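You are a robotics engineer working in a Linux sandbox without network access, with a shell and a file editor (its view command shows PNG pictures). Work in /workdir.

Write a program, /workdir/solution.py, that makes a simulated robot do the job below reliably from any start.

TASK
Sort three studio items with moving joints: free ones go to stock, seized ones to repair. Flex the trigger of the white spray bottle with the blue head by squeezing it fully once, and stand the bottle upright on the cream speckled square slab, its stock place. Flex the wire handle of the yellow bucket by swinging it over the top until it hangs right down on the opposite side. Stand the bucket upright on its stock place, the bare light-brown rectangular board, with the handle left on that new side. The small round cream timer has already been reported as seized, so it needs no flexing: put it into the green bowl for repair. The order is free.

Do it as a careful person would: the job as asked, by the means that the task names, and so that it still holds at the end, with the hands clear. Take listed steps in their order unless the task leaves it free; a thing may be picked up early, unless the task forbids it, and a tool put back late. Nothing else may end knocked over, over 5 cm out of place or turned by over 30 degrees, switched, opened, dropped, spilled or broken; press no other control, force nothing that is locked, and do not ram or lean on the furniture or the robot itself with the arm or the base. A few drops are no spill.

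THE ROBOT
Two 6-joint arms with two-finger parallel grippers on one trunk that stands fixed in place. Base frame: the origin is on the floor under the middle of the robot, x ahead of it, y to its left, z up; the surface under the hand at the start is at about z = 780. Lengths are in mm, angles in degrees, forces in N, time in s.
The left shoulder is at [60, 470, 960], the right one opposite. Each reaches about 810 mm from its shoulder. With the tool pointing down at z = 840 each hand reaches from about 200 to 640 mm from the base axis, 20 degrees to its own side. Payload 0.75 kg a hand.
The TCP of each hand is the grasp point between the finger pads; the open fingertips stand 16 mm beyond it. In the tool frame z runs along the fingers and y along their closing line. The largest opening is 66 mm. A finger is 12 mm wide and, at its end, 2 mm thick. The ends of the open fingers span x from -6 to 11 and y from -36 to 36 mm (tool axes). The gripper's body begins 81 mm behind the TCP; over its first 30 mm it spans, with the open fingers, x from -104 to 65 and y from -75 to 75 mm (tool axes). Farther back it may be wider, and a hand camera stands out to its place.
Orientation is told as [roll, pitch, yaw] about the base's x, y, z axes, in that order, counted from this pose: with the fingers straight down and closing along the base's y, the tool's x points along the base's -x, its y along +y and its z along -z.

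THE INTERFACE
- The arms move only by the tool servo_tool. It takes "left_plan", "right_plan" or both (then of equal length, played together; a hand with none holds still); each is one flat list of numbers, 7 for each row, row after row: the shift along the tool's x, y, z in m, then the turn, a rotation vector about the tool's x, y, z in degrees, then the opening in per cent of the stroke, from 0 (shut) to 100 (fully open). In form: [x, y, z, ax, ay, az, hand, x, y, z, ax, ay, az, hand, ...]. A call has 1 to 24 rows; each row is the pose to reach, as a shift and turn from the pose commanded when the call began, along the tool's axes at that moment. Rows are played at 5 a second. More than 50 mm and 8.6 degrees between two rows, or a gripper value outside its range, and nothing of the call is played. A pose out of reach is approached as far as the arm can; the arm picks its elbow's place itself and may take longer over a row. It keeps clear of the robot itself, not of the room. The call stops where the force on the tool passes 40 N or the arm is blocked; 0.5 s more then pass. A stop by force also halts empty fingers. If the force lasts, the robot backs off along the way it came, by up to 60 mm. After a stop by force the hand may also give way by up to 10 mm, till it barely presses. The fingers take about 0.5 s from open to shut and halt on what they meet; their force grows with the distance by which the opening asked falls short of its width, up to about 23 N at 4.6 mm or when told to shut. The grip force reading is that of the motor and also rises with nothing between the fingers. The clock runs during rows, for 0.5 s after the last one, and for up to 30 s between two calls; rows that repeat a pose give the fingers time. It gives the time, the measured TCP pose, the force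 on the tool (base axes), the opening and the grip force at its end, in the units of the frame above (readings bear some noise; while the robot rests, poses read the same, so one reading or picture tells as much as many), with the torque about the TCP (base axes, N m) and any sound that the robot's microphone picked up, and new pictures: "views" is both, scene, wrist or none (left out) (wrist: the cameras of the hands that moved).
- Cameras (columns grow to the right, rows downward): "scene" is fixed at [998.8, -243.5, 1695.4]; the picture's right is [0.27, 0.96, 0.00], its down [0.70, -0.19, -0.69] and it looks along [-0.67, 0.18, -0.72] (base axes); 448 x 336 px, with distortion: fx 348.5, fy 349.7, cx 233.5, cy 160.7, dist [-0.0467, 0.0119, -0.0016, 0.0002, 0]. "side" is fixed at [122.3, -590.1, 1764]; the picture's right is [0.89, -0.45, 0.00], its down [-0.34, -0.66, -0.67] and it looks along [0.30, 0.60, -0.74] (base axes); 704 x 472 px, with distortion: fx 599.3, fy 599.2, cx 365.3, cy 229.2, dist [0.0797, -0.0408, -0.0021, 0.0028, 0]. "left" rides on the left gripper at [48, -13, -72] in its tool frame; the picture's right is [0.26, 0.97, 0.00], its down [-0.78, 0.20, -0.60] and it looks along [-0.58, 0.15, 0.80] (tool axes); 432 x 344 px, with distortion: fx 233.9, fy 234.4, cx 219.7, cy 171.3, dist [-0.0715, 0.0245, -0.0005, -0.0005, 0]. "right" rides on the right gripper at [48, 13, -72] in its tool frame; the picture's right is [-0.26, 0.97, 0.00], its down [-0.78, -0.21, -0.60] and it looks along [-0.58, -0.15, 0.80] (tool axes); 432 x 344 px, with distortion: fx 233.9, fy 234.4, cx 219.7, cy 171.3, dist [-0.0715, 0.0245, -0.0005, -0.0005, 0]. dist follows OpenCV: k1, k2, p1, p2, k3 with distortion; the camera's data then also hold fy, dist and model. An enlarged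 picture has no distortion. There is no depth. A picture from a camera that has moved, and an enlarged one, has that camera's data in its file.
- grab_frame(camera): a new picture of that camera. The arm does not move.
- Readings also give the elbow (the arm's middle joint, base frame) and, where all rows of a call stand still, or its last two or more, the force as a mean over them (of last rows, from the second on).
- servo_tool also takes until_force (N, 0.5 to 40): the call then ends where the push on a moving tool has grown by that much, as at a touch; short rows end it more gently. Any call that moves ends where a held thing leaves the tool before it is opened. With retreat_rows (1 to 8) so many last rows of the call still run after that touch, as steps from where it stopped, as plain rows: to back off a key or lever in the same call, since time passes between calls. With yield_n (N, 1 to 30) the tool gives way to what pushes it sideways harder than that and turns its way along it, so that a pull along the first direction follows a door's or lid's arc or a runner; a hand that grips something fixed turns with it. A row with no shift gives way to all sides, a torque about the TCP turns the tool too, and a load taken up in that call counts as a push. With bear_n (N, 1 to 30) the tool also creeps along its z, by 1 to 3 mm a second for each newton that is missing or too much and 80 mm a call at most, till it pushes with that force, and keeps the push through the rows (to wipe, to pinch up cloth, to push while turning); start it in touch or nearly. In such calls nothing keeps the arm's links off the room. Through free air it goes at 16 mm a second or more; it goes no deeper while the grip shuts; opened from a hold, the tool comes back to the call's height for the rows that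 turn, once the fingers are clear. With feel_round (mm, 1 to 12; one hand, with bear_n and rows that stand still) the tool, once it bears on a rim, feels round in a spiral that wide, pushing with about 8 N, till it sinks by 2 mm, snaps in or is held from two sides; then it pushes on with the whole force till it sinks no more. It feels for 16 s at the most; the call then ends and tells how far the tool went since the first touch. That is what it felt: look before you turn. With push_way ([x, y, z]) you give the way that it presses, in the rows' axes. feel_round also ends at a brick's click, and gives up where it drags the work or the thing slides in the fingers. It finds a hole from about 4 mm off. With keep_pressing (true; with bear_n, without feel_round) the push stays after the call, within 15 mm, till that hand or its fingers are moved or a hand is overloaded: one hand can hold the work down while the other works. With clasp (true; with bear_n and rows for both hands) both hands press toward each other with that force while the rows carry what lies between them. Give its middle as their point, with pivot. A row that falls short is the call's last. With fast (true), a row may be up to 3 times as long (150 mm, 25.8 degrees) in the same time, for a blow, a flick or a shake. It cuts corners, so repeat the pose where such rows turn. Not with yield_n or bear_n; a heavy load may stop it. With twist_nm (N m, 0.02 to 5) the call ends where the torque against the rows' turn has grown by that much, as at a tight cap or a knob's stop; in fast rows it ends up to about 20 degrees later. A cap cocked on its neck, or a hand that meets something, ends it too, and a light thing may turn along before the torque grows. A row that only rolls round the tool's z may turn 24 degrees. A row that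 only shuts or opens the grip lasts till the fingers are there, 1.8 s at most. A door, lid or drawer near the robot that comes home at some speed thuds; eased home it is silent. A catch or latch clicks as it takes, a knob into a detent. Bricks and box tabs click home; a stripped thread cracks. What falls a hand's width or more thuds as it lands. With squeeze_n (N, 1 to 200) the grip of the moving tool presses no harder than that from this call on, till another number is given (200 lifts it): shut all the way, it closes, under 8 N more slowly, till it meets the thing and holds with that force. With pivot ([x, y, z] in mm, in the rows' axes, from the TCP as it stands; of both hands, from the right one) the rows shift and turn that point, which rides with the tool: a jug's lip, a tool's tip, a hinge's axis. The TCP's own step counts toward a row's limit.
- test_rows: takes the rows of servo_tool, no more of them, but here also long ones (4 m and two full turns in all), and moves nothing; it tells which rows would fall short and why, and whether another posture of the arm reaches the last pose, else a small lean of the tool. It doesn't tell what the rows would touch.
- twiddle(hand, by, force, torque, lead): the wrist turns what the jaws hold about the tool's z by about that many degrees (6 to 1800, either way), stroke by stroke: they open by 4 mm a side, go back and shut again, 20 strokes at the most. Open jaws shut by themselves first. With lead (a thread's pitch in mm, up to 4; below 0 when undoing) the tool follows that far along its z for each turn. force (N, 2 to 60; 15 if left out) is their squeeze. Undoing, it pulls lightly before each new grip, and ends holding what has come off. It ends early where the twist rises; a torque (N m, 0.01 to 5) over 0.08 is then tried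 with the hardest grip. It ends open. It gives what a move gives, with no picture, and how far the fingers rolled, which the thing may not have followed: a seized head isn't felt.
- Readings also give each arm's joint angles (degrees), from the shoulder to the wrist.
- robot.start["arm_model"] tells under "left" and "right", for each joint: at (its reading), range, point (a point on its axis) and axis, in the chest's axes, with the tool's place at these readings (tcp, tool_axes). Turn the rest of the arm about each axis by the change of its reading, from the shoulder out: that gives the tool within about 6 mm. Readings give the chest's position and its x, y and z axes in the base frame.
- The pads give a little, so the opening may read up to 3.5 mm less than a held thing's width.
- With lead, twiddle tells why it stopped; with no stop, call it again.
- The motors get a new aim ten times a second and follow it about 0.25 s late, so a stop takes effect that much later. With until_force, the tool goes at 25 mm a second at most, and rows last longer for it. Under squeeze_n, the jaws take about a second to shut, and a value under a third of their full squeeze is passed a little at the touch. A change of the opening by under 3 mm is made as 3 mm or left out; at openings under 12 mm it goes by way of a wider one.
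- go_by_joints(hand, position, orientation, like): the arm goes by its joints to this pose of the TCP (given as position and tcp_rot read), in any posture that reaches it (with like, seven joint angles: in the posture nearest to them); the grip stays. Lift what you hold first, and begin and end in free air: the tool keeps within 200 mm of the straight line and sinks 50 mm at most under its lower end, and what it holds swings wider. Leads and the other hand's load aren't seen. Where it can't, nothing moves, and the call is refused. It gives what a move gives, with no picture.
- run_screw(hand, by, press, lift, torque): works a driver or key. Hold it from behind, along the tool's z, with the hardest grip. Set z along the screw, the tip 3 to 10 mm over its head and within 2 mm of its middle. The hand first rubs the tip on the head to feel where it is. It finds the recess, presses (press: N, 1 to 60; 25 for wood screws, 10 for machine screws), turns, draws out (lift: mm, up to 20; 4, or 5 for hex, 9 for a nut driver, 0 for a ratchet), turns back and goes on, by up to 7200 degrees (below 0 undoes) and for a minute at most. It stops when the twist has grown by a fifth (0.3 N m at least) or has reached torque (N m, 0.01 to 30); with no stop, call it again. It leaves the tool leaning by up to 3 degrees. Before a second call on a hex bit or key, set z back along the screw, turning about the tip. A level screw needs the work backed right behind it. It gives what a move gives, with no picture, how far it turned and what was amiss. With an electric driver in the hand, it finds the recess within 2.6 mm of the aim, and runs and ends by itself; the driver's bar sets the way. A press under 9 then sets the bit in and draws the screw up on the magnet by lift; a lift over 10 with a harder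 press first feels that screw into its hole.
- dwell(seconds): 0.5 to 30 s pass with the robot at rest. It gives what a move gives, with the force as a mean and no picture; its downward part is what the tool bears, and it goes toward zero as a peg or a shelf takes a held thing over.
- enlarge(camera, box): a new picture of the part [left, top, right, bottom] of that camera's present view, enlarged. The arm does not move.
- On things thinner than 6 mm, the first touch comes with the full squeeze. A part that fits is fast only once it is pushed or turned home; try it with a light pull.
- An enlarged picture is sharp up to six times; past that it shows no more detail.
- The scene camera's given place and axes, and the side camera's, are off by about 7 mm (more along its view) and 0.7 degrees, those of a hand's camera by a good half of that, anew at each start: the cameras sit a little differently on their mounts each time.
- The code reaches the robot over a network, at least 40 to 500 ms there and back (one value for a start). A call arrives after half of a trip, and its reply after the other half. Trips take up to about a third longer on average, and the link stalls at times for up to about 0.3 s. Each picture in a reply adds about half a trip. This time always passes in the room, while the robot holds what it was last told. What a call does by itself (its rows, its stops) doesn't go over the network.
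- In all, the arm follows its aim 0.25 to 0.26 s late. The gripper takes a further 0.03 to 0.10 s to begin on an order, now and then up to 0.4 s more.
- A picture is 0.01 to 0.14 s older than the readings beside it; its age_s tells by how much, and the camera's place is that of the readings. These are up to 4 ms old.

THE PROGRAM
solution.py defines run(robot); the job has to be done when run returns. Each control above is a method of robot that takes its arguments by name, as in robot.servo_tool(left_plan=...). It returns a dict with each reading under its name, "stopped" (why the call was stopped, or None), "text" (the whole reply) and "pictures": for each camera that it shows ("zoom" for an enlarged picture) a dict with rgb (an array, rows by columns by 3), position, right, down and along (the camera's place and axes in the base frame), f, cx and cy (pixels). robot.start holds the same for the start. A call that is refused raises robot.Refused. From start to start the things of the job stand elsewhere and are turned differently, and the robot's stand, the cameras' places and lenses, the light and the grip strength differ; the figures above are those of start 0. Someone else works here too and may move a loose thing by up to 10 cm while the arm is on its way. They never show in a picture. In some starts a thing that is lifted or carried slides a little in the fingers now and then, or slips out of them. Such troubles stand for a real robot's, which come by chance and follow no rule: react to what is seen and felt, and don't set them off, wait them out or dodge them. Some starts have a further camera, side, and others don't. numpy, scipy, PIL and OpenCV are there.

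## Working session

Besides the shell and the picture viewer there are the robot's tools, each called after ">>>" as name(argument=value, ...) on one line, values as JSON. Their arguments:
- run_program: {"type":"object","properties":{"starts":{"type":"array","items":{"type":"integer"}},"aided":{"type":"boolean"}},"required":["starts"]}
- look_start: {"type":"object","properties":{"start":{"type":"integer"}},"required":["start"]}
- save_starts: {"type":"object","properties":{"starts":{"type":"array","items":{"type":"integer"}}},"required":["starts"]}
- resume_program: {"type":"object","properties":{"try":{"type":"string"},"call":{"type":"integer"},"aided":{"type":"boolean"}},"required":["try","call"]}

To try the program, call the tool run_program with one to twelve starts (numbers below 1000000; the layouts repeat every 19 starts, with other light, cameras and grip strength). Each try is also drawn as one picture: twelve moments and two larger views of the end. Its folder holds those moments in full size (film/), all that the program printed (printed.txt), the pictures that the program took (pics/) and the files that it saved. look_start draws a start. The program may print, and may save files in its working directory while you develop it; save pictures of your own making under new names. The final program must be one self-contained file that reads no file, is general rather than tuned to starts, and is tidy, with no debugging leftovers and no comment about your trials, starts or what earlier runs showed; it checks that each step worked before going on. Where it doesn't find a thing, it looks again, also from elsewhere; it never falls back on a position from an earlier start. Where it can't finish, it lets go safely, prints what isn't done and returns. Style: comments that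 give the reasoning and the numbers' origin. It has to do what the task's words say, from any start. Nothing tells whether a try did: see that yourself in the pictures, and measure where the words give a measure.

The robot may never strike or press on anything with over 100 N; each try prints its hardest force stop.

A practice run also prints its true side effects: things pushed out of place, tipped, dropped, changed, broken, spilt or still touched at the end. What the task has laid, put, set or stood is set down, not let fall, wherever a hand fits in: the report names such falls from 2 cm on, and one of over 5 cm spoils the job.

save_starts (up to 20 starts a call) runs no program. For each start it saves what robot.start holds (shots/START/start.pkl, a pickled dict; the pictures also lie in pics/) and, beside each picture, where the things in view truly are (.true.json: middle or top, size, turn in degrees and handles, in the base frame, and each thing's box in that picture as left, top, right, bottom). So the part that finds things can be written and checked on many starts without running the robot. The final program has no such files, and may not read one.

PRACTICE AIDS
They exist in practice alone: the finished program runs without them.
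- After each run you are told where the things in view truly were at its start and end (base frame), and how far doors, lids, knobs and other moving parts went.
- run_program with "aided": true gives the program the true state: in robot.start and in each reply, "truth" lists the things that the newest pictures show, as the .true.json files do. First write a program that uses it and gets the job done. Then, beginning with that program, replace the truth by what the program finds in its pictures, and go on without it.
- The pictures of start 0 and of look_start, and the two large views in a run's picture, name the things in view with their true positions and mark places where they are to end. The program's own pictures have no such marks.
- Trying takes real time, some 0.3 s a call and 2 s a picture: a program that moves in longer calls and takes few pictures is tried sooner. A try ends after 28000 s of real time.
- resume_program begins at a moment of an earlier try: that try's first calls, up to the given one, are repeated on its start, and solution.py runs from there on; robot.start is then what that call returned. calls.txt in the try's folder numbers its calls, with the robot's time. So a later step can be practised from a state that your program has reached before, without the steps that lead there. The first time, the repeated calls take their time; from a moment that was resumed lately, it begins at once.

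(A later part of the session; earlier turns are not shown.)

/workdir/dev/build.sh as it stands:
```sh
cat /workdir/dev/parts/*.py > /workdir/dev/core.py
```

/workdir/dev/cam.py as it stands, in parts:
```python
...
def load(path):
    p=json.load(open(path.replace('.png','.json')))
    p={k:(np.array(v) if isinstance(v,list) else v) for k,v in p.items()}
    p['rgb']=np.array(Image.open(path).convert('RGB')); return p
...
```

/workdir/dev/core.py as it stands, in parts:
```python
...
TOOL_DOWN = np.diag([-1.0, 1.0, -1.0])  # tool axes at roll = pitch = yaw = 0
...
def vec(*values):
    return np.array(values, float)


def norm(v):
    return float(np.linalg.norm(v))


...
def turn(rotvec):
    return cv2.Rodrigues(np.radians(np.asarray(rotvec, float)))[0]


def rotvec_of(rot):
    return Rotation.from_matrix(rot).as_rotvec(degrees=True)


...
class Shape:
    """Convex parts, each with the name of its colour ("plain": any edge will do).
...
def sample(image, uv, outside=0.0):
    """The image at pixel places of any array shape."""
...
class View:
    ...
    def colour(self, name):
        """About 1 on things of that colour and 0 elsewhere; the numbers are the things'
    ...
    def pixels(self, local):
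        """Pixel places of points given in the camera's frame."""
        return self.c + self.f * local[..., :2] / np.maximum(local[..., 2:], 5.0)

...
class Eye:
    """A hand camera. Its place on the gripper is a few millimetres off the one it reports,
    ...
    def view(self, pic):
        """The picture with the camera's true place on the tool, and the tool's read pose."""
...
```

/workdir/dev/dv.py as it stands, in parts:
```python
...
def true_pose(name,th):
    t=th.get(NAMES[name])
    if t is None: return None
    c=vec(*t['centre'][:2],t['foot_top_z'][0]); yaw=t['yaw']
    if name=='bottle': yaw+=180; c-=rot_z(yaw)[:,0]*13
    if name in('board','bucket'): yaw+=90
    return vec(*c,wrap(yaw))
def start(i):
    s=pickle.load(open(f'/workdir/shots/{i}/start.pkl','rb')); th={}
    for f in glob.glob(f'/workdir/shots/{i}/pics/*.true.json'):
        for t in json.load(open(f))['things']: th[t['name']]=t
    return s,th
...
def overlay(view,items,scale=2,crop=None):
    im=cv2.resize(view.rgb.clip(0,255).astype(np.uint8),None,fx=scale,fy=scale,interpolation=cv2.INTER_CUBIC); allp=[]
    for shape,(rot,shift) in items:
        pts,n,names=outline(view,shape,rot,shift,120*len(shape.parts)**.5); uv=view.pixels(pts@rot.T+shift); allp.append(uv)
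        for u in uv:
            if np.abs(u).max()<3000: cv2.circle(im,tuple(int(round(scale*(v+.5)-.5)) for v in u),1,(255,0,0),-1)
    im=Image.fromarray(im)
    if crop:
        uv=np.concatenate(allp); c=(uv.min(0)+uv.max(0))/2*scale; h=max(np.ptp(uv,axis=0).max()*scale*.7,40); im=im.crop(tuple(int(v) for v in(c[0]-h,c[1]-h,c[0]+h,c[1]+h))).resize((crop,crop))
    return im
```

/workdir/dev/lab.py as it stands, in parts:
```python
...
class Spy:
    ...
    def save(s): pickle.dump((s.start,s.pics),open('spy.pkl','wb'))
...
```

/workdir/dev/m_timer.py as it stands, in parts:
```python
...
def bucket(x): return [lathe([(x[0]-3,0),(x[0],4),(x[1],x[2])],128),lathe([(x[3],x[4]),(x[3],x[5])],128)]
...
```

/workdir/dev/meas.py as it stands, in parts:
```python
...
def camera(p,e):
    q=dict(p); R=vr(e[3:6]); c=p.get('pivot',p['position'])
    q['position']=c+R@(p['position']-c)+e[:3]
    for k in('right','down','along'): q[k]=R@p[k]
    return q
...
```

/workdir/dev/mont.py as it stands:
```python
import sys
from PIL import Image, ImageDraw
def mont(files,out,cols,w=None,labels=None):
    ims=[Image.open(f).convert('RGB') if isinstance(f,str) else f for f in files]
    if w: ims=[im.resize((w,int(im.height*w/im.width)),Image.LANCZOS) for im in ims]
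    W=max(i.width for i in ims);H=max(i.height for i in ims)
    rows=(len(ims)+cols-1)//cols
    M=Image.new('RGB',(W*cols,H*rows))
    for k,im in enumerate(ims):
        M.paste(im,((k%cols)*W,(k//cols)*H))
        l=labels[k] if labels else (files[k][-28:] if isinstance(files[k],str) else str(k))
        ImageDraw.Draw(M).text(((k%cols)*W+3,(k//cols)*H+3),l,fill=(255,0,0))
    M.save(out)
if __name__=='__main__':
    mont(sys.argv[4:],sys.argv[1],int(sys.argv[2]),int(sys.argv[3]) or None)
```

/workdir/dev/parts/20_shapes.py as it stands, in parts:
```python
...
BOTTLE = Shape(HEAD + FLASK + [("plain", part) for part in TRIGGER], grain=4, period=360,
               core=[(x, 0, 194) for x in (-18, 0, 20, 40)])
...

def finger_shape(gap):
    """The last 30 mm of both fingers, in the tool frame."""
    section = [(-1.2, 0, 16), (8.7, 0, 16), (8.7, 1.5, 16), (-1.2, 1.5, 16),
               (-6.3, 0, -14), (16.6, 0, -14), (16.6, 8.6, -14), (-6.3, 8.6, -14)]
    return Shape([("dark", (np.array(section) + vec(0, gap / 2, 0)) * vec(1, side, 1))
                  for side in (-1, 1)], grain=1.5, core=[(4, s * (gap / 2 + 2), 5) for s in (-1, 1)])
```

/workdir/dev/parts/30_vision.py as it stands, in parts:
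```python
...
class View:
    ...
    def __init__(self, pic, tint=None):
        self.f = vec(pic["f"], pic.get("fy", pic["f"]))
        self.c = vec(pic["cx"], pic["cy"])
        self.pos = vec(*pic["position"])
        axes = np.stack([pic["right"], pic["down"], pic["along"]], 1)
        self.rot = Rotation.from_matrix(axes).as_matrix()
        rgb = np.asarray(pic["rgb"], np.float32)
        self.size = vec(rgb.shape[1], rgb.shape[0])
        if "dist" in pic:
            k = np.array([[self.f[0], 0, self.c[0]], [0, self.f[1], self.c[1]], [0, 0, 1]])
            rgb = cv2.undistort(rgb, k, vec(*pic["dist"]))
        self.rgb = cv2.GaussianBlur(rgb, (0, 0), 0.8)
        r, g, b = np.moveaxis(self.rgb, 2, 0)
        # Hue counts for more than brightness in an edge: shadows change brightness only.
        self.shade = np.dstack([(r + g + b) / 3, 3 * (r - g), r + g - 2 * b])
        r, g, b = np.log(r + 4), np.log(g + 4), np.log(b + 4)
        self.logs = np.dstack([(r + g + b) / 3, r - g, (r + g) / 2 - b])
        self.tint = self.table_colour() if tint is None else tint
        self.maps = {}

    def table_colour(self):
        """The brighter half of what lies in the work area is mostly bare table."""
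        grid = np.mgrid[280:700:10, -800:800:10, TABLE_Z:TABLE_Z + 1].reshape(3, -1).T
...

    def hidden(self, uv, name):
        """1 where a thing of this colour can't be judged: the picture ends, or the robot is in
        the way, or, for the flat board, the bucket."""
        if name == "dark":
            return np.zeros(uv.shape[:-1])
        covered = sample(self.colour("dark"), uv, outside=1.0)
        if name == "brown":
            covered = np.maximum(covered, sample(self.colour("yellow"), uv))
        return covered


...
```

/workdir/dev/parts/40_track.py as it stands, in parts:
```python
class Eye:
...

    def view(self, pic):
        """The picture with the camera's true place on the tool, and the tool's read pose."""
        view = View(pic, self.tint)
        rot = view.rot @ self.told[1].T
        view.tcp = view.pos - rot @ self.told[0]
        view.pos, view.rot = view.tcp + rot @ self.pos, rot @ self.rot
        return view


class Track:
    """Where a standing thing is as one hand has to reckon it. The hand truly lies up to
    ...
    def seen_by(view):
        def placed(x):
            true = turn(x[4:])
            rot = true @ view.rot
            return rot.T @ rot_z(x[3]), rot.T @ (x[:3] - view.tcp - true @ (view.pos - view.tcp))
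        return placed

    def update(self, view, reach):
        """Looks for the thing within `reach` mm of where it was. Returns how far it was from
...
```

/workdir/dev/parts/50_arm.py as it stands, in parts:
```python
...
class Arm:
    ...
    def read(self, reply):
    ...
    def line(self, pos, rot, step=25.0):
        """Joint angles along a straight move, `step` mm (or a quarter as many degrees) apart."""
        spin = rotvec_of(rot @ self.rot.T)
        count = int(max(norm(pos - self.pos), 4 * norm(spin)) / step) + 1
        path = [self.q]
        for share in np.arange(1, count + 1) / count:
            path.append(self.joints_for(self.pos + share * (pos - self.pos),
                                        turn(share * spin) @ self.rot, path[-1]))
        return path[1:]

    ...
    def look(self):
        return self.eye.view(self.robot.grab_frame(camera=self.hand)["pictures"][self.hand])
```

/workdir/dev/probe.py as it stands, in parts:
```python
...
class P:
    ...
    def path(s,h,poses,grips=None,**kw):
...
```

View /workdir/dev/m.png

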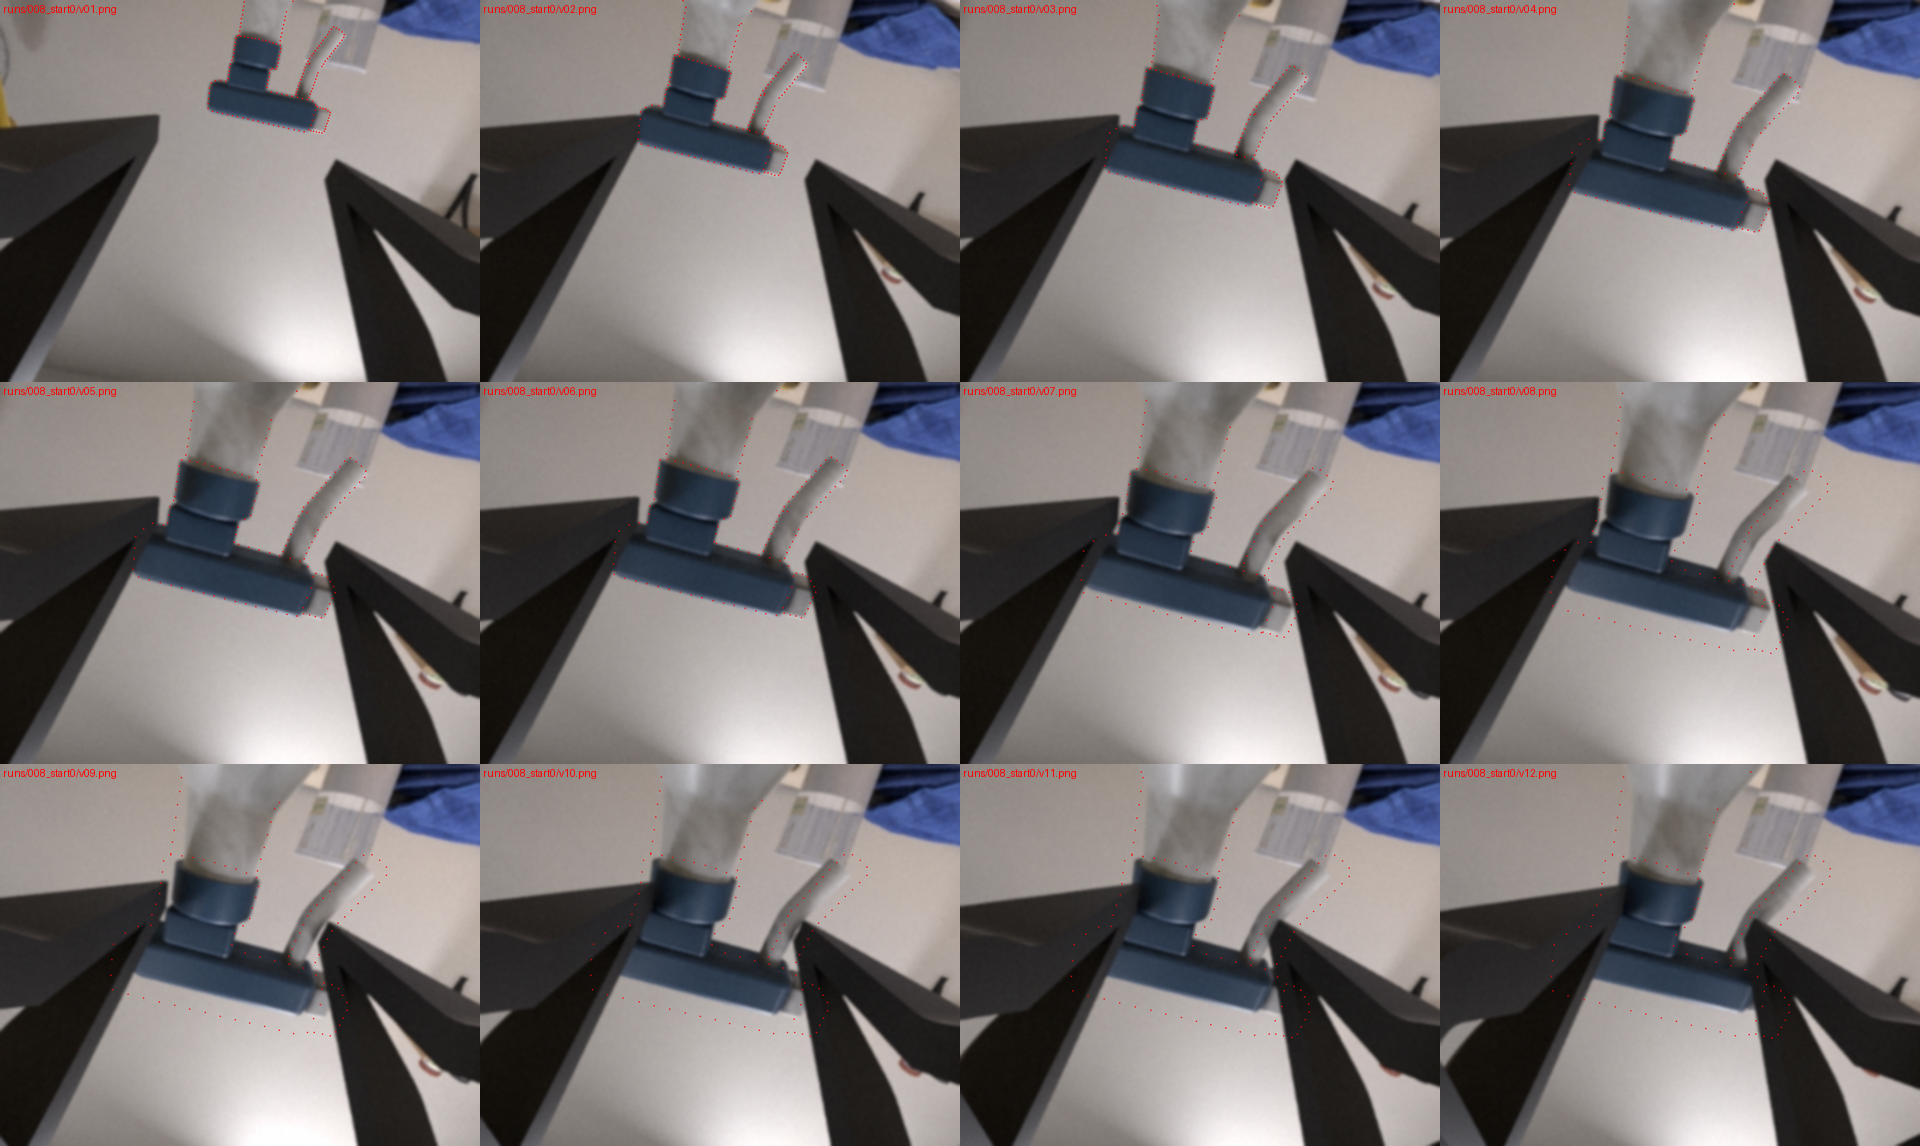

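```bash
cd /workdir; head -26 runs/008_start0/calls.txt; cat > solution.py <<'E'
import sys; sys.path.insert(0,'/workdir/dev')
from lab import *
def run(robot):
    for k in range(1):
        o=robot.enlarge(camera='left',box=[100,0,330,200]); Image.fromarray(o['pictures']['zoom']['rgb']).save('z0.png')
        o=robot.enlarge(camera='left',box=[120,70,210,160]); Image.fromarray(o['pictures']['zoom']['rgb']).save('z1.png')
        o=robot.enlarge(camera='left',box=[235,100,325,190]); Image.fromarray(o['pictures']['zoom']['rgb']).save('z2.png')
E
```

```text
1 5.6 s servo_tool
2 7.3 s servo_tool
3 9.0 s servo_tool
4 9.2 s grab_frame
5 11.0 s servo_tool
6 11.2 s grab_frame
7 12.8 s servo_tool
8 13.0 s grab_frame
9 14.5 s servo_tool
10 15.7 s servo_tool
11 16.8 s servo_tool
12 17.0 s grab_frame
13 18.4 s servo_tool
14 19.8 s servo_tool
15 20.1 s grab_frame
16 20.6 s grab_frame
17 22.6 s servo_tool
18 23.7 s servo_tool
19 23.9 s grab_frame
20 25.6 s servo_tool
21 25.9 s grab_frame
22 27.9 s servo_tool
23 28.1 s grab_frame
24 30.1 s servo_tool
25 30.3 s grab_frame
26 32.3 s servo_tool
```

>>> resume_program(try="008_start0", call=19, aided=true)

```text
start 0: the program ran to its end; ended at 25 s after 3 calls; force stops 0; side effects: mister is still touched; picture: runs/009_start0/film.png
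truly, at the start (base frame, mm): kitchen timer middle [304.0, 220.0, 797.0], turned 9.0 degrees; scrap bowl middle [324.0, 389.0, 806.0], turned 92.0 degrees; reclaim bucket handle middle [347.0, -240.0, 1018.0], turned to 93.0 degrees (shut 93.0, open -93.0); trigger of the water sprayer middle [570.0, 92.0, 939.0], turned to -0.0 degrees (shut 0.0, open 22.0); water sprayer middle [570.0, 63.0, 882.0], turned -90.0 degrees; kiln shelf middle [531.0, 311.0, 785.0], turned -85.0 degrees; reclaim bucket middle [480.0, -240.0, 912.0], turned -90.0 degrees; spare board middle [400.0, 20.0, 783.0], turned -90.0 degrees; dial middle [304.0, 220.0, 828.0], turned to 0.0 degrees (shut 0.0, open 355.0)
truly, at the end (base frame, mm): kitchen timer middle [304.0, 220.0, 797.0], turned 9.0 degrees; scrap bowl middle [324.0, 389.0, 806.0], turned 92.0 degrees; reclaim bucket handle middle [347.0, -240.0, 1018.0], turned to 93.0 degrees (shut 93.0, open -93.0); trigger of the water sprayer middle [574.0, 92.0, 940.0], turned to -0.0 degrees (shut 0.0, open 22.0); water sprayer middle [573.0, 62.0, 883.0], turned -89.0 degrees; kiln shelf middle [531.0, 311.0, 785.0], turned -85.0 degrees; reclaim bucket middle [480.0, -240.0, 912.0], turned -90.0 degrees; spare board middle [400.0, 20.0, 783.0], turned -90.0 degrees; clay slab middle [778.0, 4.0, 796.0], turned -90.0 degrees; sgraffito tool middle [773.0, 174.0, 794.0], turned -80.0 degrees; ware board middle [777.0, -8.0, 783.0], turned -90.0 degrees; pencil middle [772.0, 201.0, 784.0], turned -33.0 degrees; dial middle [304.0, 220.0, 828.0], turned to 0.0 degrees (shut 0.0, open 355.0); paper pattern middle [720.0, 290.0, 781.0], its own corners [[591.0, 327.0, 780.0], [668.0, 169.0, 780.0], [839.0, 252.0, 786.0], [777.0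, 380.0, 787.0]], 100% lying open; slip brush middle [752.0, -192.0, 841.0], turned -56.0 degrees; slip cup middle [792.0, -192.0, 808.0], turned -90.0 degrees
truly, parts that move: reclaim bucket handle turns from 93 (shut) to -93 (open) degrees: 93 at the start, 93 to 93 on the way, 93 at the end; trigger of the water sprayer turns from 0 (shut) to 22 (open) degrees: -0 at the start, -0 to -0 on the way, -0 at the end; dial turns from 0 (shut) to 355 (open) degrees: 0 at the start, 0 to 0 on the way, 0 at the end
```

```bash
cd /workdir; python3 -c "
from PIL import Image
for k in range(3): print(Image.open(f'runs/009_start0/z{k}.png').size)"; python3 dev/mont.py dev/m.png 3 600 runs/009_start0/z*.png
```

```text
(432, 343)
(432, 343)
(432, 343)
```

View /workdir/dev/m.png

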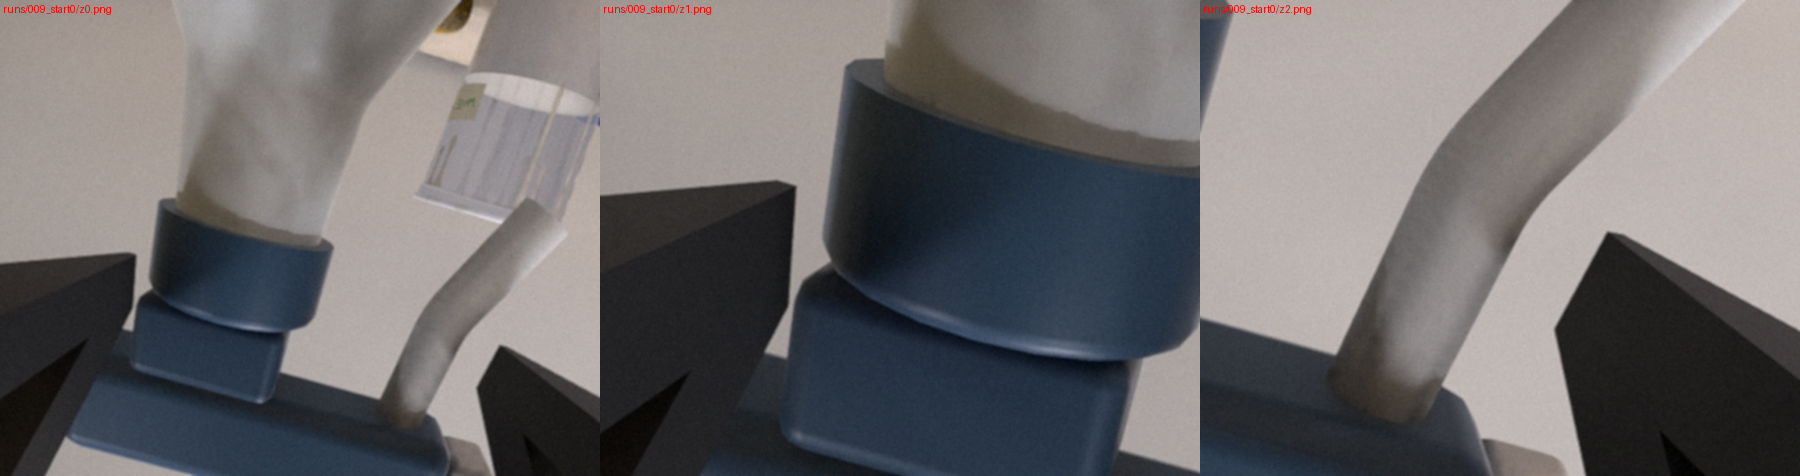

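```bash
cd /workdir/dev; cat > v_maps.py <<'E'
from dv import *
import sys
def rot_of(rpy): return Rotation.from_euler('xyz',rpy,degrees=True).as_matrix()@TOOL_DOWN
run,hand,names,idx=sys.argv[1],sys.argv[2],sys.argv[3].split(','),[int(a) for a in sys.argv[4:]]
st,pics=pickle.load(open(f'../runs/{run}/spy.pkl','rb'))
eye=Eye(st['pictures'][hand],vec(*st[hand+'_position']),rot_of(st[hand+'_tcp_rot']),66)
P=[p[3][hand] for p in pics if hand in p[3]]; ims=[]
for i in idx:
    v=eye.view(P[i]); ims.append(Image.fromarray(v.rgb.astype(np.uint8)))
    for n in names: ims.append(Image.fromarray((np.clip(v.colour(n),0,1)*255).astype(np.uint8)).convert('RGB'))
    print(P[i]['rgb'].mean((0,1)),v.tint)
mont(ims,'m.png',len(names)+1)
E
python3 v_maps.py 008_start0 left blue,dark 0 3 6; cat mont.py
```

```text
[125.4 120.1 118.8] [5.3 0.1 0.1]
[122.2 117.9 118. ] [5.3 0.1 0.1]
[119.4 115.2 115.3] [5.3 0.1 0.1]
import sys
from PIL import Image, ImageDraw
def mont(files,out,cols,w=None,labels=None):
    ims=[Image.open(f).convert('RGB') if isinstance(f,str) else f for f in files]
    if w: ims=[im.resize((w,int(im.height*w/im.width)),Image.LANCZOS) for im in ims]
    W=max(i.width for i in ims);H=max(i.height for i in ims)
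    rows=(len(ims)+cols-1)//cols
    M=Image.new('RGB',(W*cols,H*rows))
    for k,im in enumerate(ims):
        M.paste(im,((k%cols)*W,(k//cols)*H))
        l=labels[k] if labels else (files[k][-28:] if isinstance(files[k],str) else str(k))
        ImageDraw.Draw(M).text(((k%cols)*W+3,(k//cols)*H+3),l,fill=(255,0,0))
    M.save(out)
if __name__=='__main__':
    mont(sys.argv[4:],sys.argv[1],int(sys.argv[2]),int(sys.argv[3]) or None)
```

View /workdir/dev/m.png

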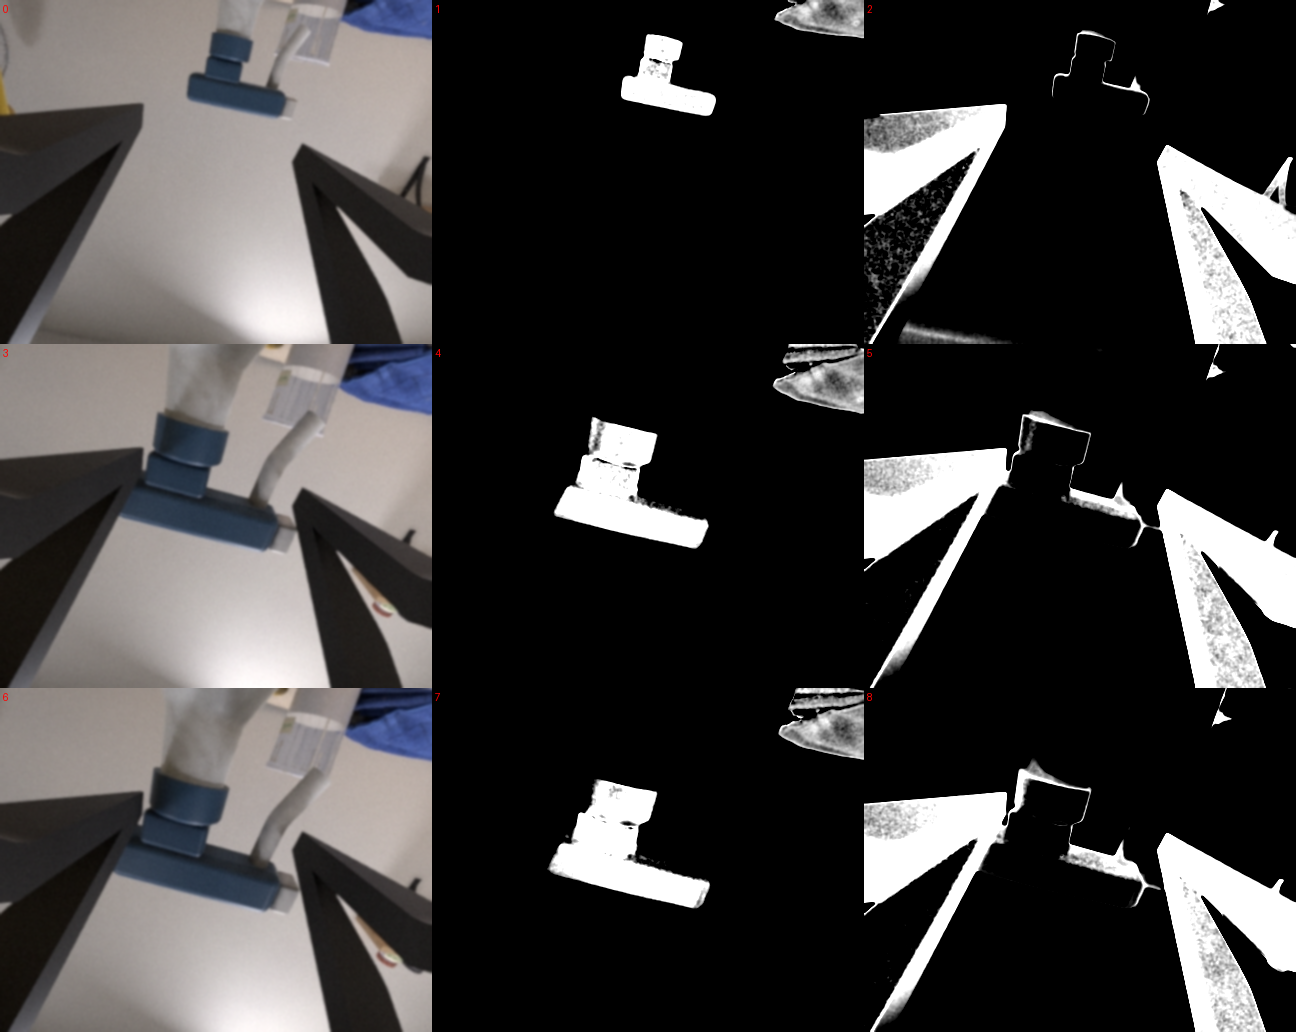

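```bash
cd /workdir/dev; cat > v_fing.py <<'E'
from dv import *
def rot_of(rpy): return Rotation.from_euler('xyz',rpy,degrees=True).as_matrix()@TOOL_DOWN
def long_fingers(gap,back=-56):
    a=np.array([(-1.2, 0, 16), (8.7, 0, 16), (8.7, 1.5, 16), (-1.2, 1.5, 16)]); b=np.array([(-6.3, 0, -14), (16.6, 0, -14), (16.6, 8.6, -14), (-6.3, 8.6, -14)])
    sec=np.r_[a,a+(b-a)*(16-back)/30]
    return Shape([("dark", (sec + vec(0, gap / 2, 0)) * vec(1, side, 1)) for side in (-1, 1)], grain=1.5, core=[(4, s * (gap / 2 + 2), 5) for s in (-1, 1)])
st,pics=pickle.load(open('../runs/008_start0/spy.pkl','rb')); hand='left'
eye=Eye(st['pictures'][hand],vec(*st[hand+'_position']),rot_of(st[hand+'_tcp_rot']),66); ims=[]
for i in (0,11,12):
    v=eye.view(pics[i][3][hand]); v.rgb=255*(v.rgb/255)**.6; g=pics[i][4]['left_finger_gap']
    ims.append(overlay(v,[(long_fingers(g),(eye.rot.T,-eye.rot.T@eye.pos))]*1,2))
s,th=start(3); hand='right'
eye=Eye(s['pictures'][hand],vec(*s[hand+'_position']),rot_of(s[hand+'_tcp_rot']),66); v=eye.view(s['pictures'][hand]); v.rgb=255*(v.rgb/255)**.6
ims.append(overlay(v,[(long_fingers(66),(eye.rot.T,-eye.rot.T@eye.pos))],2))
mont(ims,'m.png',2)
E
python3 v_fing.py
```

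```text
(no output)
```

View /workdir/dev/m.png

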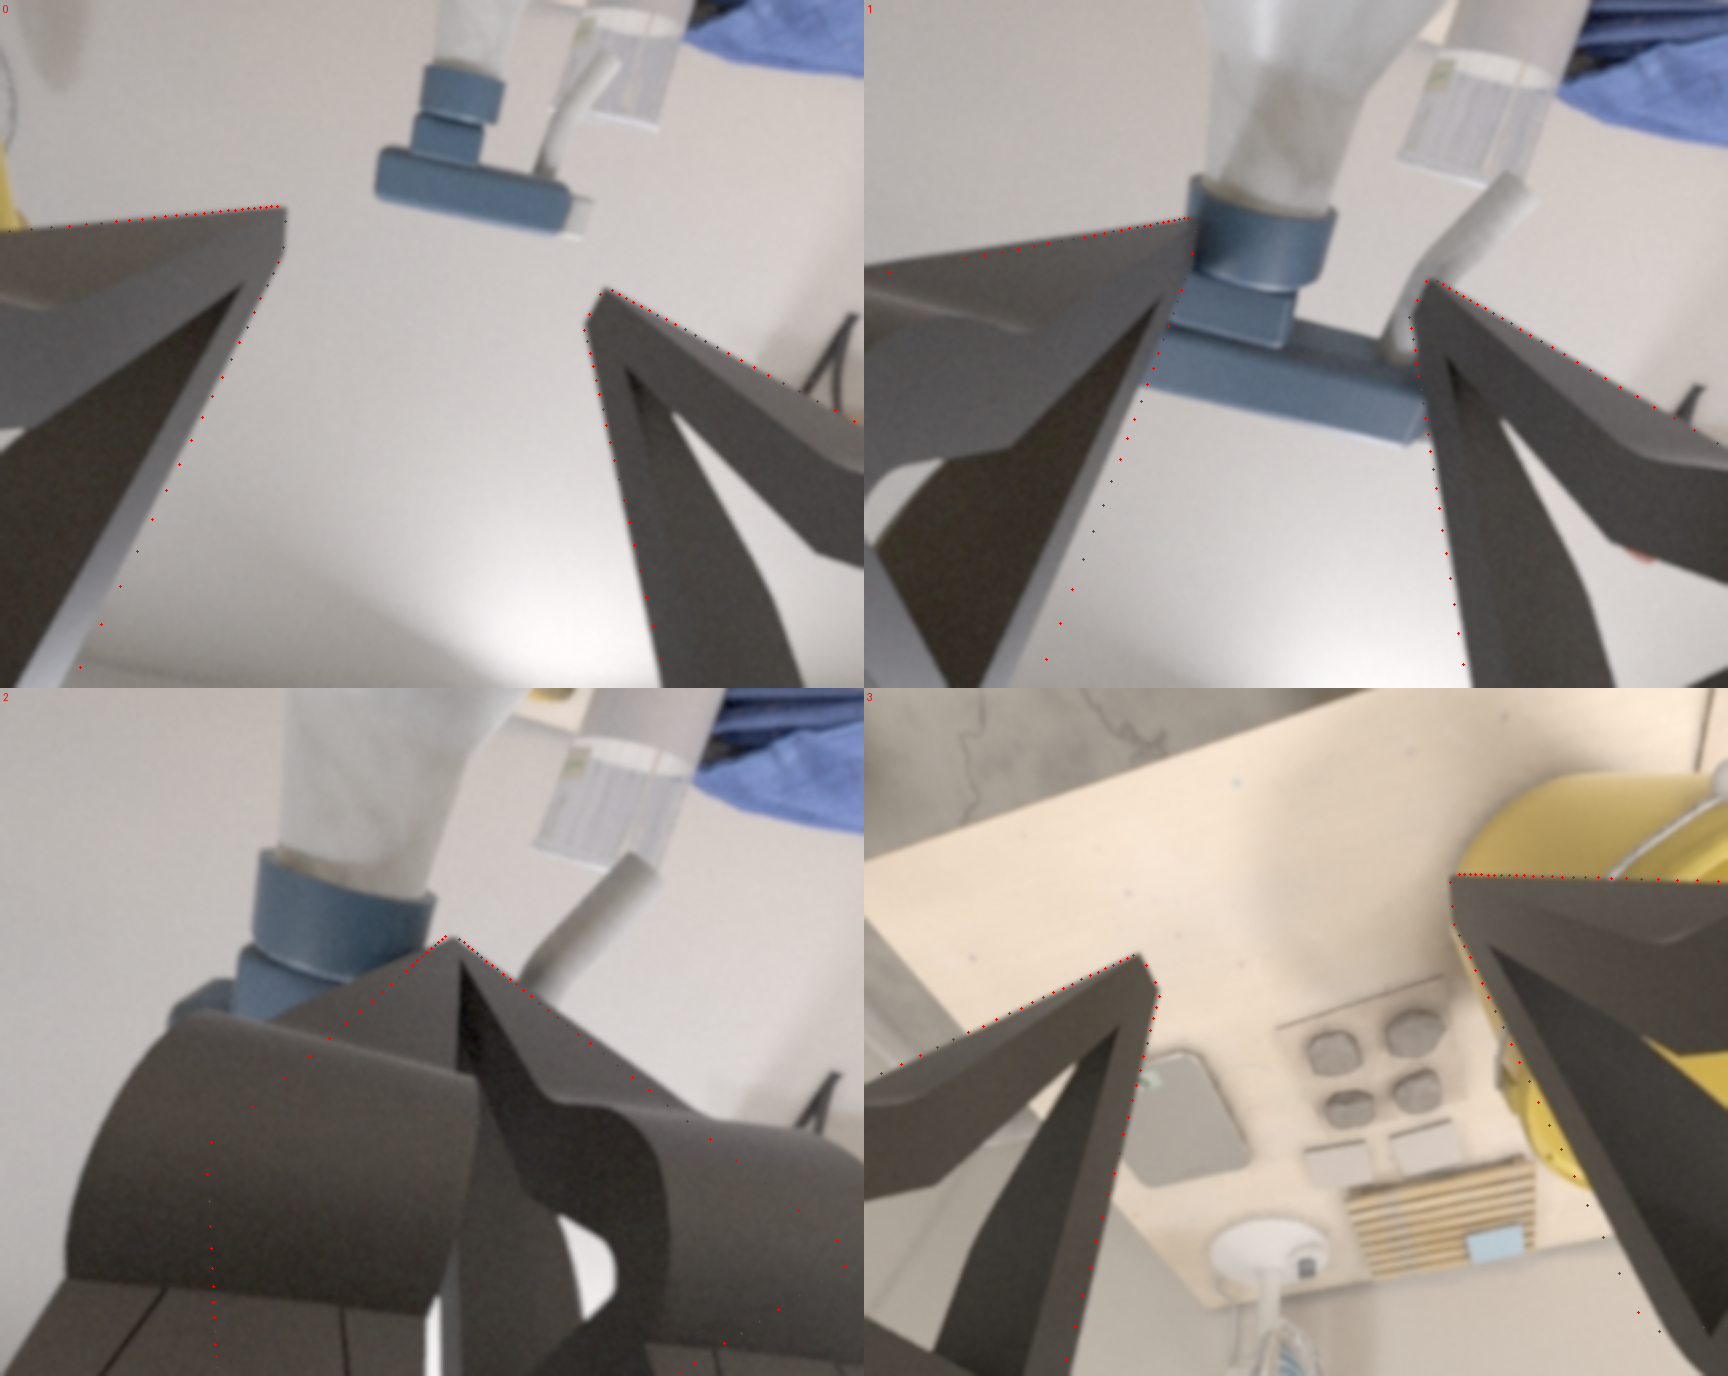

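```bash
cd /workdir/dev; cat > m_fing2.py <<'E'
from dv import *
from scipy.optimize import least_squares
np.set_printoptions(precision=2)
def rot_of(rpy): return Rotation.from_euler('xyz',rpy,degrees=True).as_matrix()@TOOL_DOWN
data=[]; eyes=[]
def add(s,hand,pics):
    eye=Eye(s['pictures'][hand],vec(*s[hand+'_position']),rot_of(s[hand+'_tcp_rot']),66); eyes.append(eye)
    for p,g in pics: data.append((len(eyes)-1,eye.view(p),g))
for i in range(19):
    s,th=start(i)
    for hand in('left','right'): add(s,hand,[(s['pictures'][hand],66)])
st,pics=pickle.load(open('../runs/008_start0/spy.pkl','rb')); add(st,'left',[(pics[i][3]['left'],pics[i][4]['left_finger_gap']) for i in (0,9,11,14)])
M=np.array([np.r_[e.pos-e.told[0],rotvec_of(e.rot@e.told[1].T)] for e in eyes])
ZB=-20
S=np.array([-1.2,8.7,1.5,-7.3,0.,17.,11.])
def segs(S,g):
    x0,x1,t,xa,ya,xb,yb=S; out=[]
    for sd in(-1,1):
        f=lambda x,y,z:vec(x,sd*(g/2+y),z)
        out+=[(f(x0,0,16),f(xa,ya,ZB),1),(f(x0,0,16),f(x1,0,16),0),(f(x1,t,16),f(xb,yb,ZB),1)]
    return out
def proj(k,m,v,P):
    e=eyes[k]; return v.pixels((P-e.told[0]-m[:3])@(turn(m[3:])@e.told[1]))
for it,reach in enumerate((8,5,3)):
    obs=[]
    for k,v,g in data:
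        L=[]
        for a,b,long in segs(S,g):
            t=np.linspace(.08,1,14) if long else np.linspace(.25,.75,5); uv=proj(k,M[k],v,a+t[:,None]*(b-a)); d=uv[-1]-uv[0]; n=d[::-1]*(1,-1)/norm(d)
            at=np.arange(-reach,reach+.01,.25); line=uv[:,None]+at[None,:,None]*n; val=sample(v.shade,line)[...,0]; sl=np.abs(val[:,4:]-val[:,:-4]); j=sl.argmax(1); w=np.maximum(sl-.6*sl.max(1,keepdims=True),0)
            off=(w*at[2:-2]).sum(1)/(w.sum(1)+1e-9); ok=(sl.max(1)>12)&(uv.min(1)>10)&(uv[:,0]<420)&(uv[:,1]<330)
            L.append((uv+off[:,None]*n)[ok])
        obs.append(L)
    def res(z):
        S=z[:7]; M=z[7:].reshape(-1,6); r=[(M/[3,3,3,.45,.45,.45]).ravel()]
        for (k,v,g),L in zip(data,obs):
            sg=segs(S,g); U=proj(k,M[k],v,np.array([p for a,b,_ in sg for p in(a,b)])).reshape(-1,2,2)
            for (u0,u1),pts in zip(U,L):
                d=u1-u0; r.append((pts-u0)@(d[::-1]*(1,-1))/norm(d)/.6)
        return np.concatenate(r)
    sol=least_squares(res,np.r_[S,M.ravel()],loss='soft_l1',max_nfev=12); S=sol.x[:7]; M=sol.x[7:].reshape(-1,6); r=sol.fun[M.size:]*.6
    print(S,'rms',np.sqrt(np.mean(r**2)),np.percentile(abs(r),[50,90,99]),'mean',M[:38:2].mean(0),M[1:38:2].mean(0),'sd',M.std(0))
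print(M[-1],M[0]); print(np.array([np.r_[e.pos-e.told[0],rotvec_of(e.rot@e.told[1].T)] for e in eyes])[[-1,0]])
E
time python3 m_fing2.py
```

```text
[ -0.59   9.08   2.41 -13.19   3.34  16.63  17.08] rms 0.5307626820916159 [0.07 0.21 2.84] mean [ 1.22  0.85 -1.08 -0.02 -0.03 -0.12] [-0.6   0.04  1.45  0.07  0.01  0.03] sd [3.37 2.38 3.71 0.28 0.22 0.25]
[ -0.6    8.96   2.8  -13.41   3.46  16.46  17.55] rms 0.2942285677672031 [0.07 0.19 1.01] mean [ 1.21  0.78 -1.07 -0.06 -0.03 -0.12] [-0.6  -0.05  1.44  0.03  0.01 -0.02] sd [3.38 2.34 3.71 0.29 0.22 0.24]
[ -0.62   8.92   2.86 -13.47   3.49  16.46  17.53] rms 0.16778054895097969 [0.07 0.18 0.48] mean [ 1.19  0.75 -1.08 -0.07 -0.03 -0.12] [-0.59 -0.09  1.45  0.02  0.   -0.04] sd [3.38 2.33 3.7  0.28 0.22 0.24]
[-0.77 -1.19  1.03 -0.24  0.21 -0.14] [-0.66 -1.08  1.01 -0.21  0.16 -0.1 ]
[[-1.04  0.17  0.97  0.43  0.02 -0.09]
 [-1.04  0.17  0.97  0.43  0.02 -0.09]]
real	0m22.860s
user	0m25.288s
sys	0m0.877s
```

```bash
cd /workdir/dev; python3 - <<'E'
import re
p='parts/20_shapes.py'; s=open(p).read()
i=s.index('def finger_shape')
s=s[:i]+'''def finger_shape(gap):
    """Both fingers, in the tool frame, as far back as the hand camera sees them."""
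    tip = list(itertools.product((-0.6, 8.9), (0.0, 2.85), (16.0,)))
    root = list(itertools.product((-24.2, 22.7), (6.4, 29.8), (-50.0,)))
    return Shape([("dark", (np.array(tip + root) + vec(0, gap / 2, 0)) * vec(1, side, 1))
                  for side in (-1, 1)], grain=1.5, core=[(4, s * (gap / 2 + 3), 5) for s in (-1, 1)])


'''
open(p,'w').write(s)
p='parts/30_vision.py'; s=open(p).read()
s=s.replace('''        self.maps = {}

''','''        self.maps = {}
        self.covered = None

''')
s=s.replace('''    def hidden(self, uv, name):
        """1 where a thing of this colour can't be judged: the picture ends, or the robot is in
        the way, or, for the flat board, the bucket."""
        if name == "dark":
            return np.zeros(uv.shape[:-1])
        covered = sample(self.colour("dark"), uv, outside=1.0)
        if name == "brown":
            covered = np.maximum(covered, sample(self.colour("yellow"), uv))
        return covered
''','''    def cover(self, shape, rot, shift):
        """Marks what the fingers, or a thing in them, hide from a hand camera."""
        if self.covered is None:
            self.covered = np.zeros(self.rgb.shape[:2], np.float32)
        for _, corners in shape.parts:
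            hull = cv2.convexHull(np.int32(self.pixels(corners @ rot.T + shift) + 0.5))
            cv2.fillConvexPoly(self.covered, hull, 1.0)
            cv2.polylines(self.covered, [hull], True, 1.0, 3)
        # The head's shaded underside is as dark as the robot; only their places tell them apart.
        self.maps["blue"] = np.maximum(self.colour("blue"), 0.7 * self.colour("dark")) * (1 - self.covered)

    def hidden(self, uv, name):
        """1 where a thing of this colour can't be judged: the picture ends, or the robot is in
        the way, or, for the flat board, the bucket."""
        masks = [] if self.covered is None else [self.covered]
        if name != "dark" and not (name == "blue" and masks):
            masks.append(self.colour("dark"))
        if name == "brown":
            masks.append(self.colour("yellow"))
        outside = np.any((uv < 1) | (uv > self.size - 2), axis=-1)
        return np.max([outside] + [sample(mask, uv) for mask in masks], axis=0)
''')
open(p,'w').write(s)
p='parts/40_track.py'; s=open(p).read()
s=s.replace('''    def view(self, pic):''','''    def view(self, pic, gap):''').replace('''rot @ self.rot
        return view''','''rot @ self.rot
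        view.cover(finger_shape(gap), self.rot.T, -self.rot.T @ self.pos)
        return view''')
open(p,'w').write(s)
p='parts/50_arm.py'; s=open(p).read()
s=s.replace('''        return self.eye.view(self.robot.grab_frame(camera=self.hand)["pictures"][self.hand])''','''        return self.eye.view(self.robot.grab_frame(camera=self.hand)["pictures"][self.hand], self.gap)''')
open(p,'w').write(s)
E
sh build.sh; cat >> dv.py <<'E'
def rot_of(rpy): return Rotation.from_euler('xyz',rpy,degrees=True).as_matrix()@TOOL_DOWN
def eye_of(s,hand): return Eye(s['pictures'][hand],vec(*s[hand+'_position']),rot_of(s[hand+'_tcp_rot']),66)
def spy(run):
    d=glob.glob(f'/workdir/runs/{run}*')[0]; return pickle.load(open(d+'/spy.pkl','rb'))
E
cat > t_eye.py <<'E'
from dv import *
np.set_printoptions(precision=2)
M=[]
for i in range(19):
    s,th=start(i)
    for hand in('left','right'):
        e=eye_of(s,hand); M.append(np.r_[e.pos-e.told[0],rotvec_of(e.rot@e.told[1].T),e.support])
M=np.array(M); print(M.mean(0),M.std(0),M[:,-1].min(),M[0])
st,pics=spy('008'); eye=eye_of(st,'left'); T=true_pose('bottle',pics[0][5]); tr=Track(BOTTLE,T); ims=[]
for i in range(7):
    v=eye.view(pics[i][3]['left'],pics[i][4]['left_finger_gap']); off=tr.update(v,60 if i==0 else 15); print(i,off,tr.x-np.r_[T,0,0,0],np.sqrt(np.diag(tr.cov)),tr.support)
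    if i in(1,4): ims.append(overlay(v,[(BOTTLE,Track.seen_by(v)(tr.x))],4,800))
mont(ims,'m.png',2)
E
python3 t_eye.py
```

```text
[ 0.29  0.32  0.16 -0.03 -0.01 -0.08  0.72] [3.43 2.39 3.64 0.16 0.13 0.19 0.06] 0.48916662035096564 [-0.59 -1.05  1.05 -0.16  0.08 -0.08  0.77]
0 22.510253544073016 [ 5.7  19.93 -8.78  2.24  3.29 -1.7  -0.65] [1.19 4.95 2.44 3.03 0.29 1.17 2.3 ] 0.8978430129565333
1 2.5637009867438403 [ 5.3  17.92 -7.23  1.35  3.59 -2.34 -0.89] [1.01 2.92 1.   2.35 0.25 0.77 2.16] 0.8594306075586662
2 1.0492497330207806 [ 5.35 16.89 -7.07  1.15  3.91 -2.05 -1.22] [0.86 1.69 0.69 2.05 0.24 0.71 1.99] 0.7459109768765809
3 1.075510717560935 [ 4.73 16.01 -7.08  0.74  3.9  -2.24 -1.47] [0.78 1.02 0.47 1.9  0.27 0.66 1.89] 0.6882542466403
4 0.3224694043833003 [ 4.92 16.17 -6.87  0.78  3.9  -2.46 -1.45] [0.72 0.97 0.44 1.89 0.27 0.61 1.89] 0.6811423260348843
5 0.14773368691792937 [ 5.05 16.14 -6.8   0.77  3.89 -2.64 -1.43] [0.71 0.97 0.41 1.89 0.27 0.57 1.9 ] 0.6870926273570959
6 4.291199562908262 [ 9.18 15.33 -5.97  1.45  3.69 -3.06 -1.41] [0.83 0.8  0.4  2.09 0.3  0.57 1.93] 0.6518204797696214
PIL/Image.py:3578: DecompressionBombWarning: Image size (121330225 pixels) exceeds limit of 89478485 pixels, could be decompression bomb DOS attack.
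  warnings.warn(
```

View /workdir/dev/m.png

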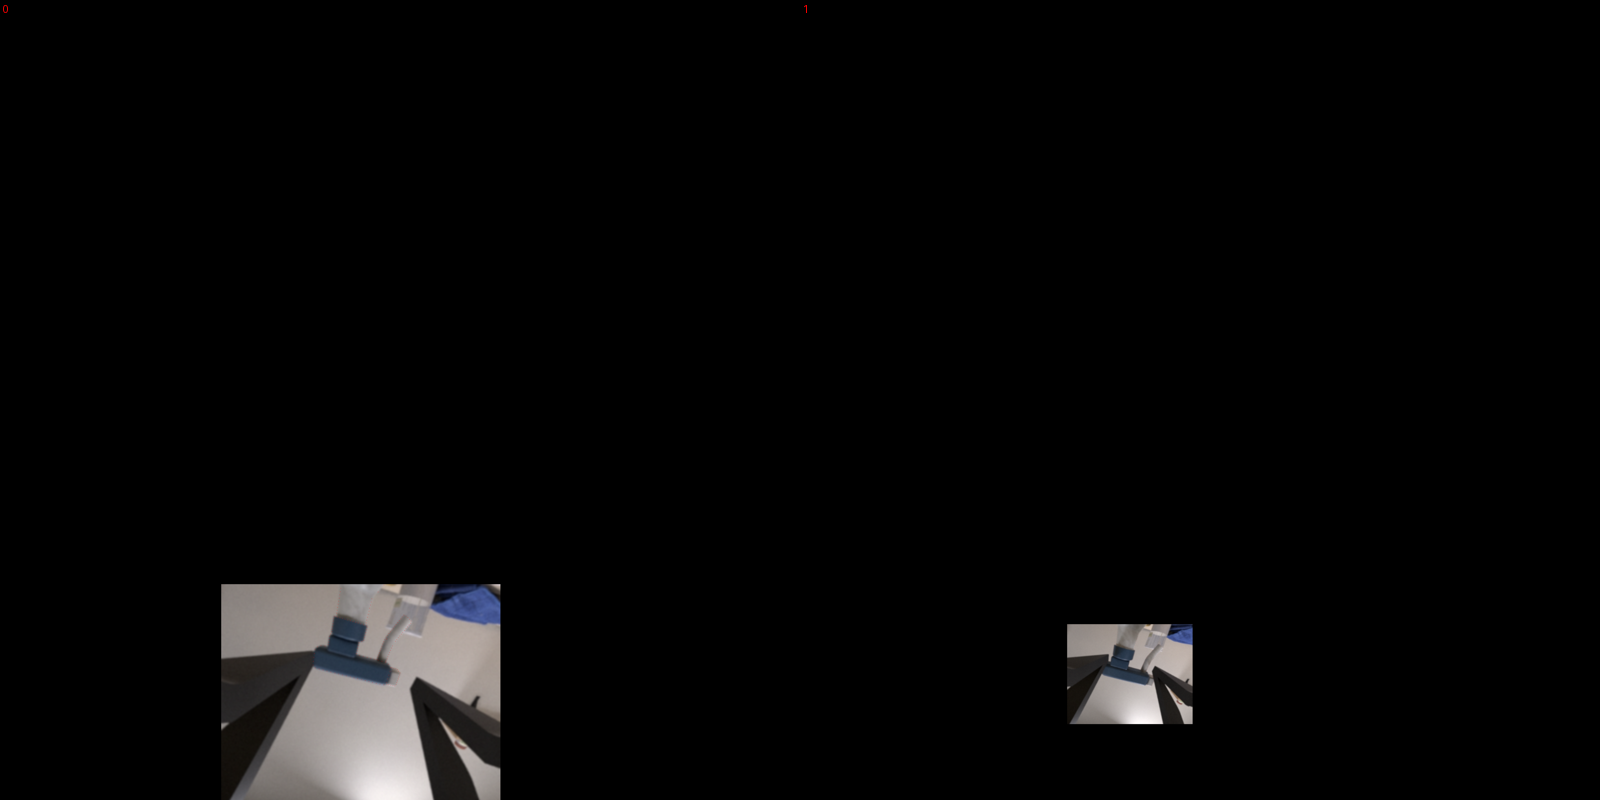

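```bash
cd /workdir/dev; python3 - <<'E'
s=open('dv.py').read()
s=s.replace("uv=np.concatenate(allp); c=","uv=np.concatenate(allp); ins=np.all((uv>0)&(uv<view.size),1); uv=uv[ins] if ins.sum()>3 else np.array([[0,0],view.size]); c=").replace("scale*.7,40)","scale*.6,40)").replace("120*len","200*len")
open('dv.py','w').write(s)
E
python3 t_eye.py >/dev/null
```

```text
(no output)
```

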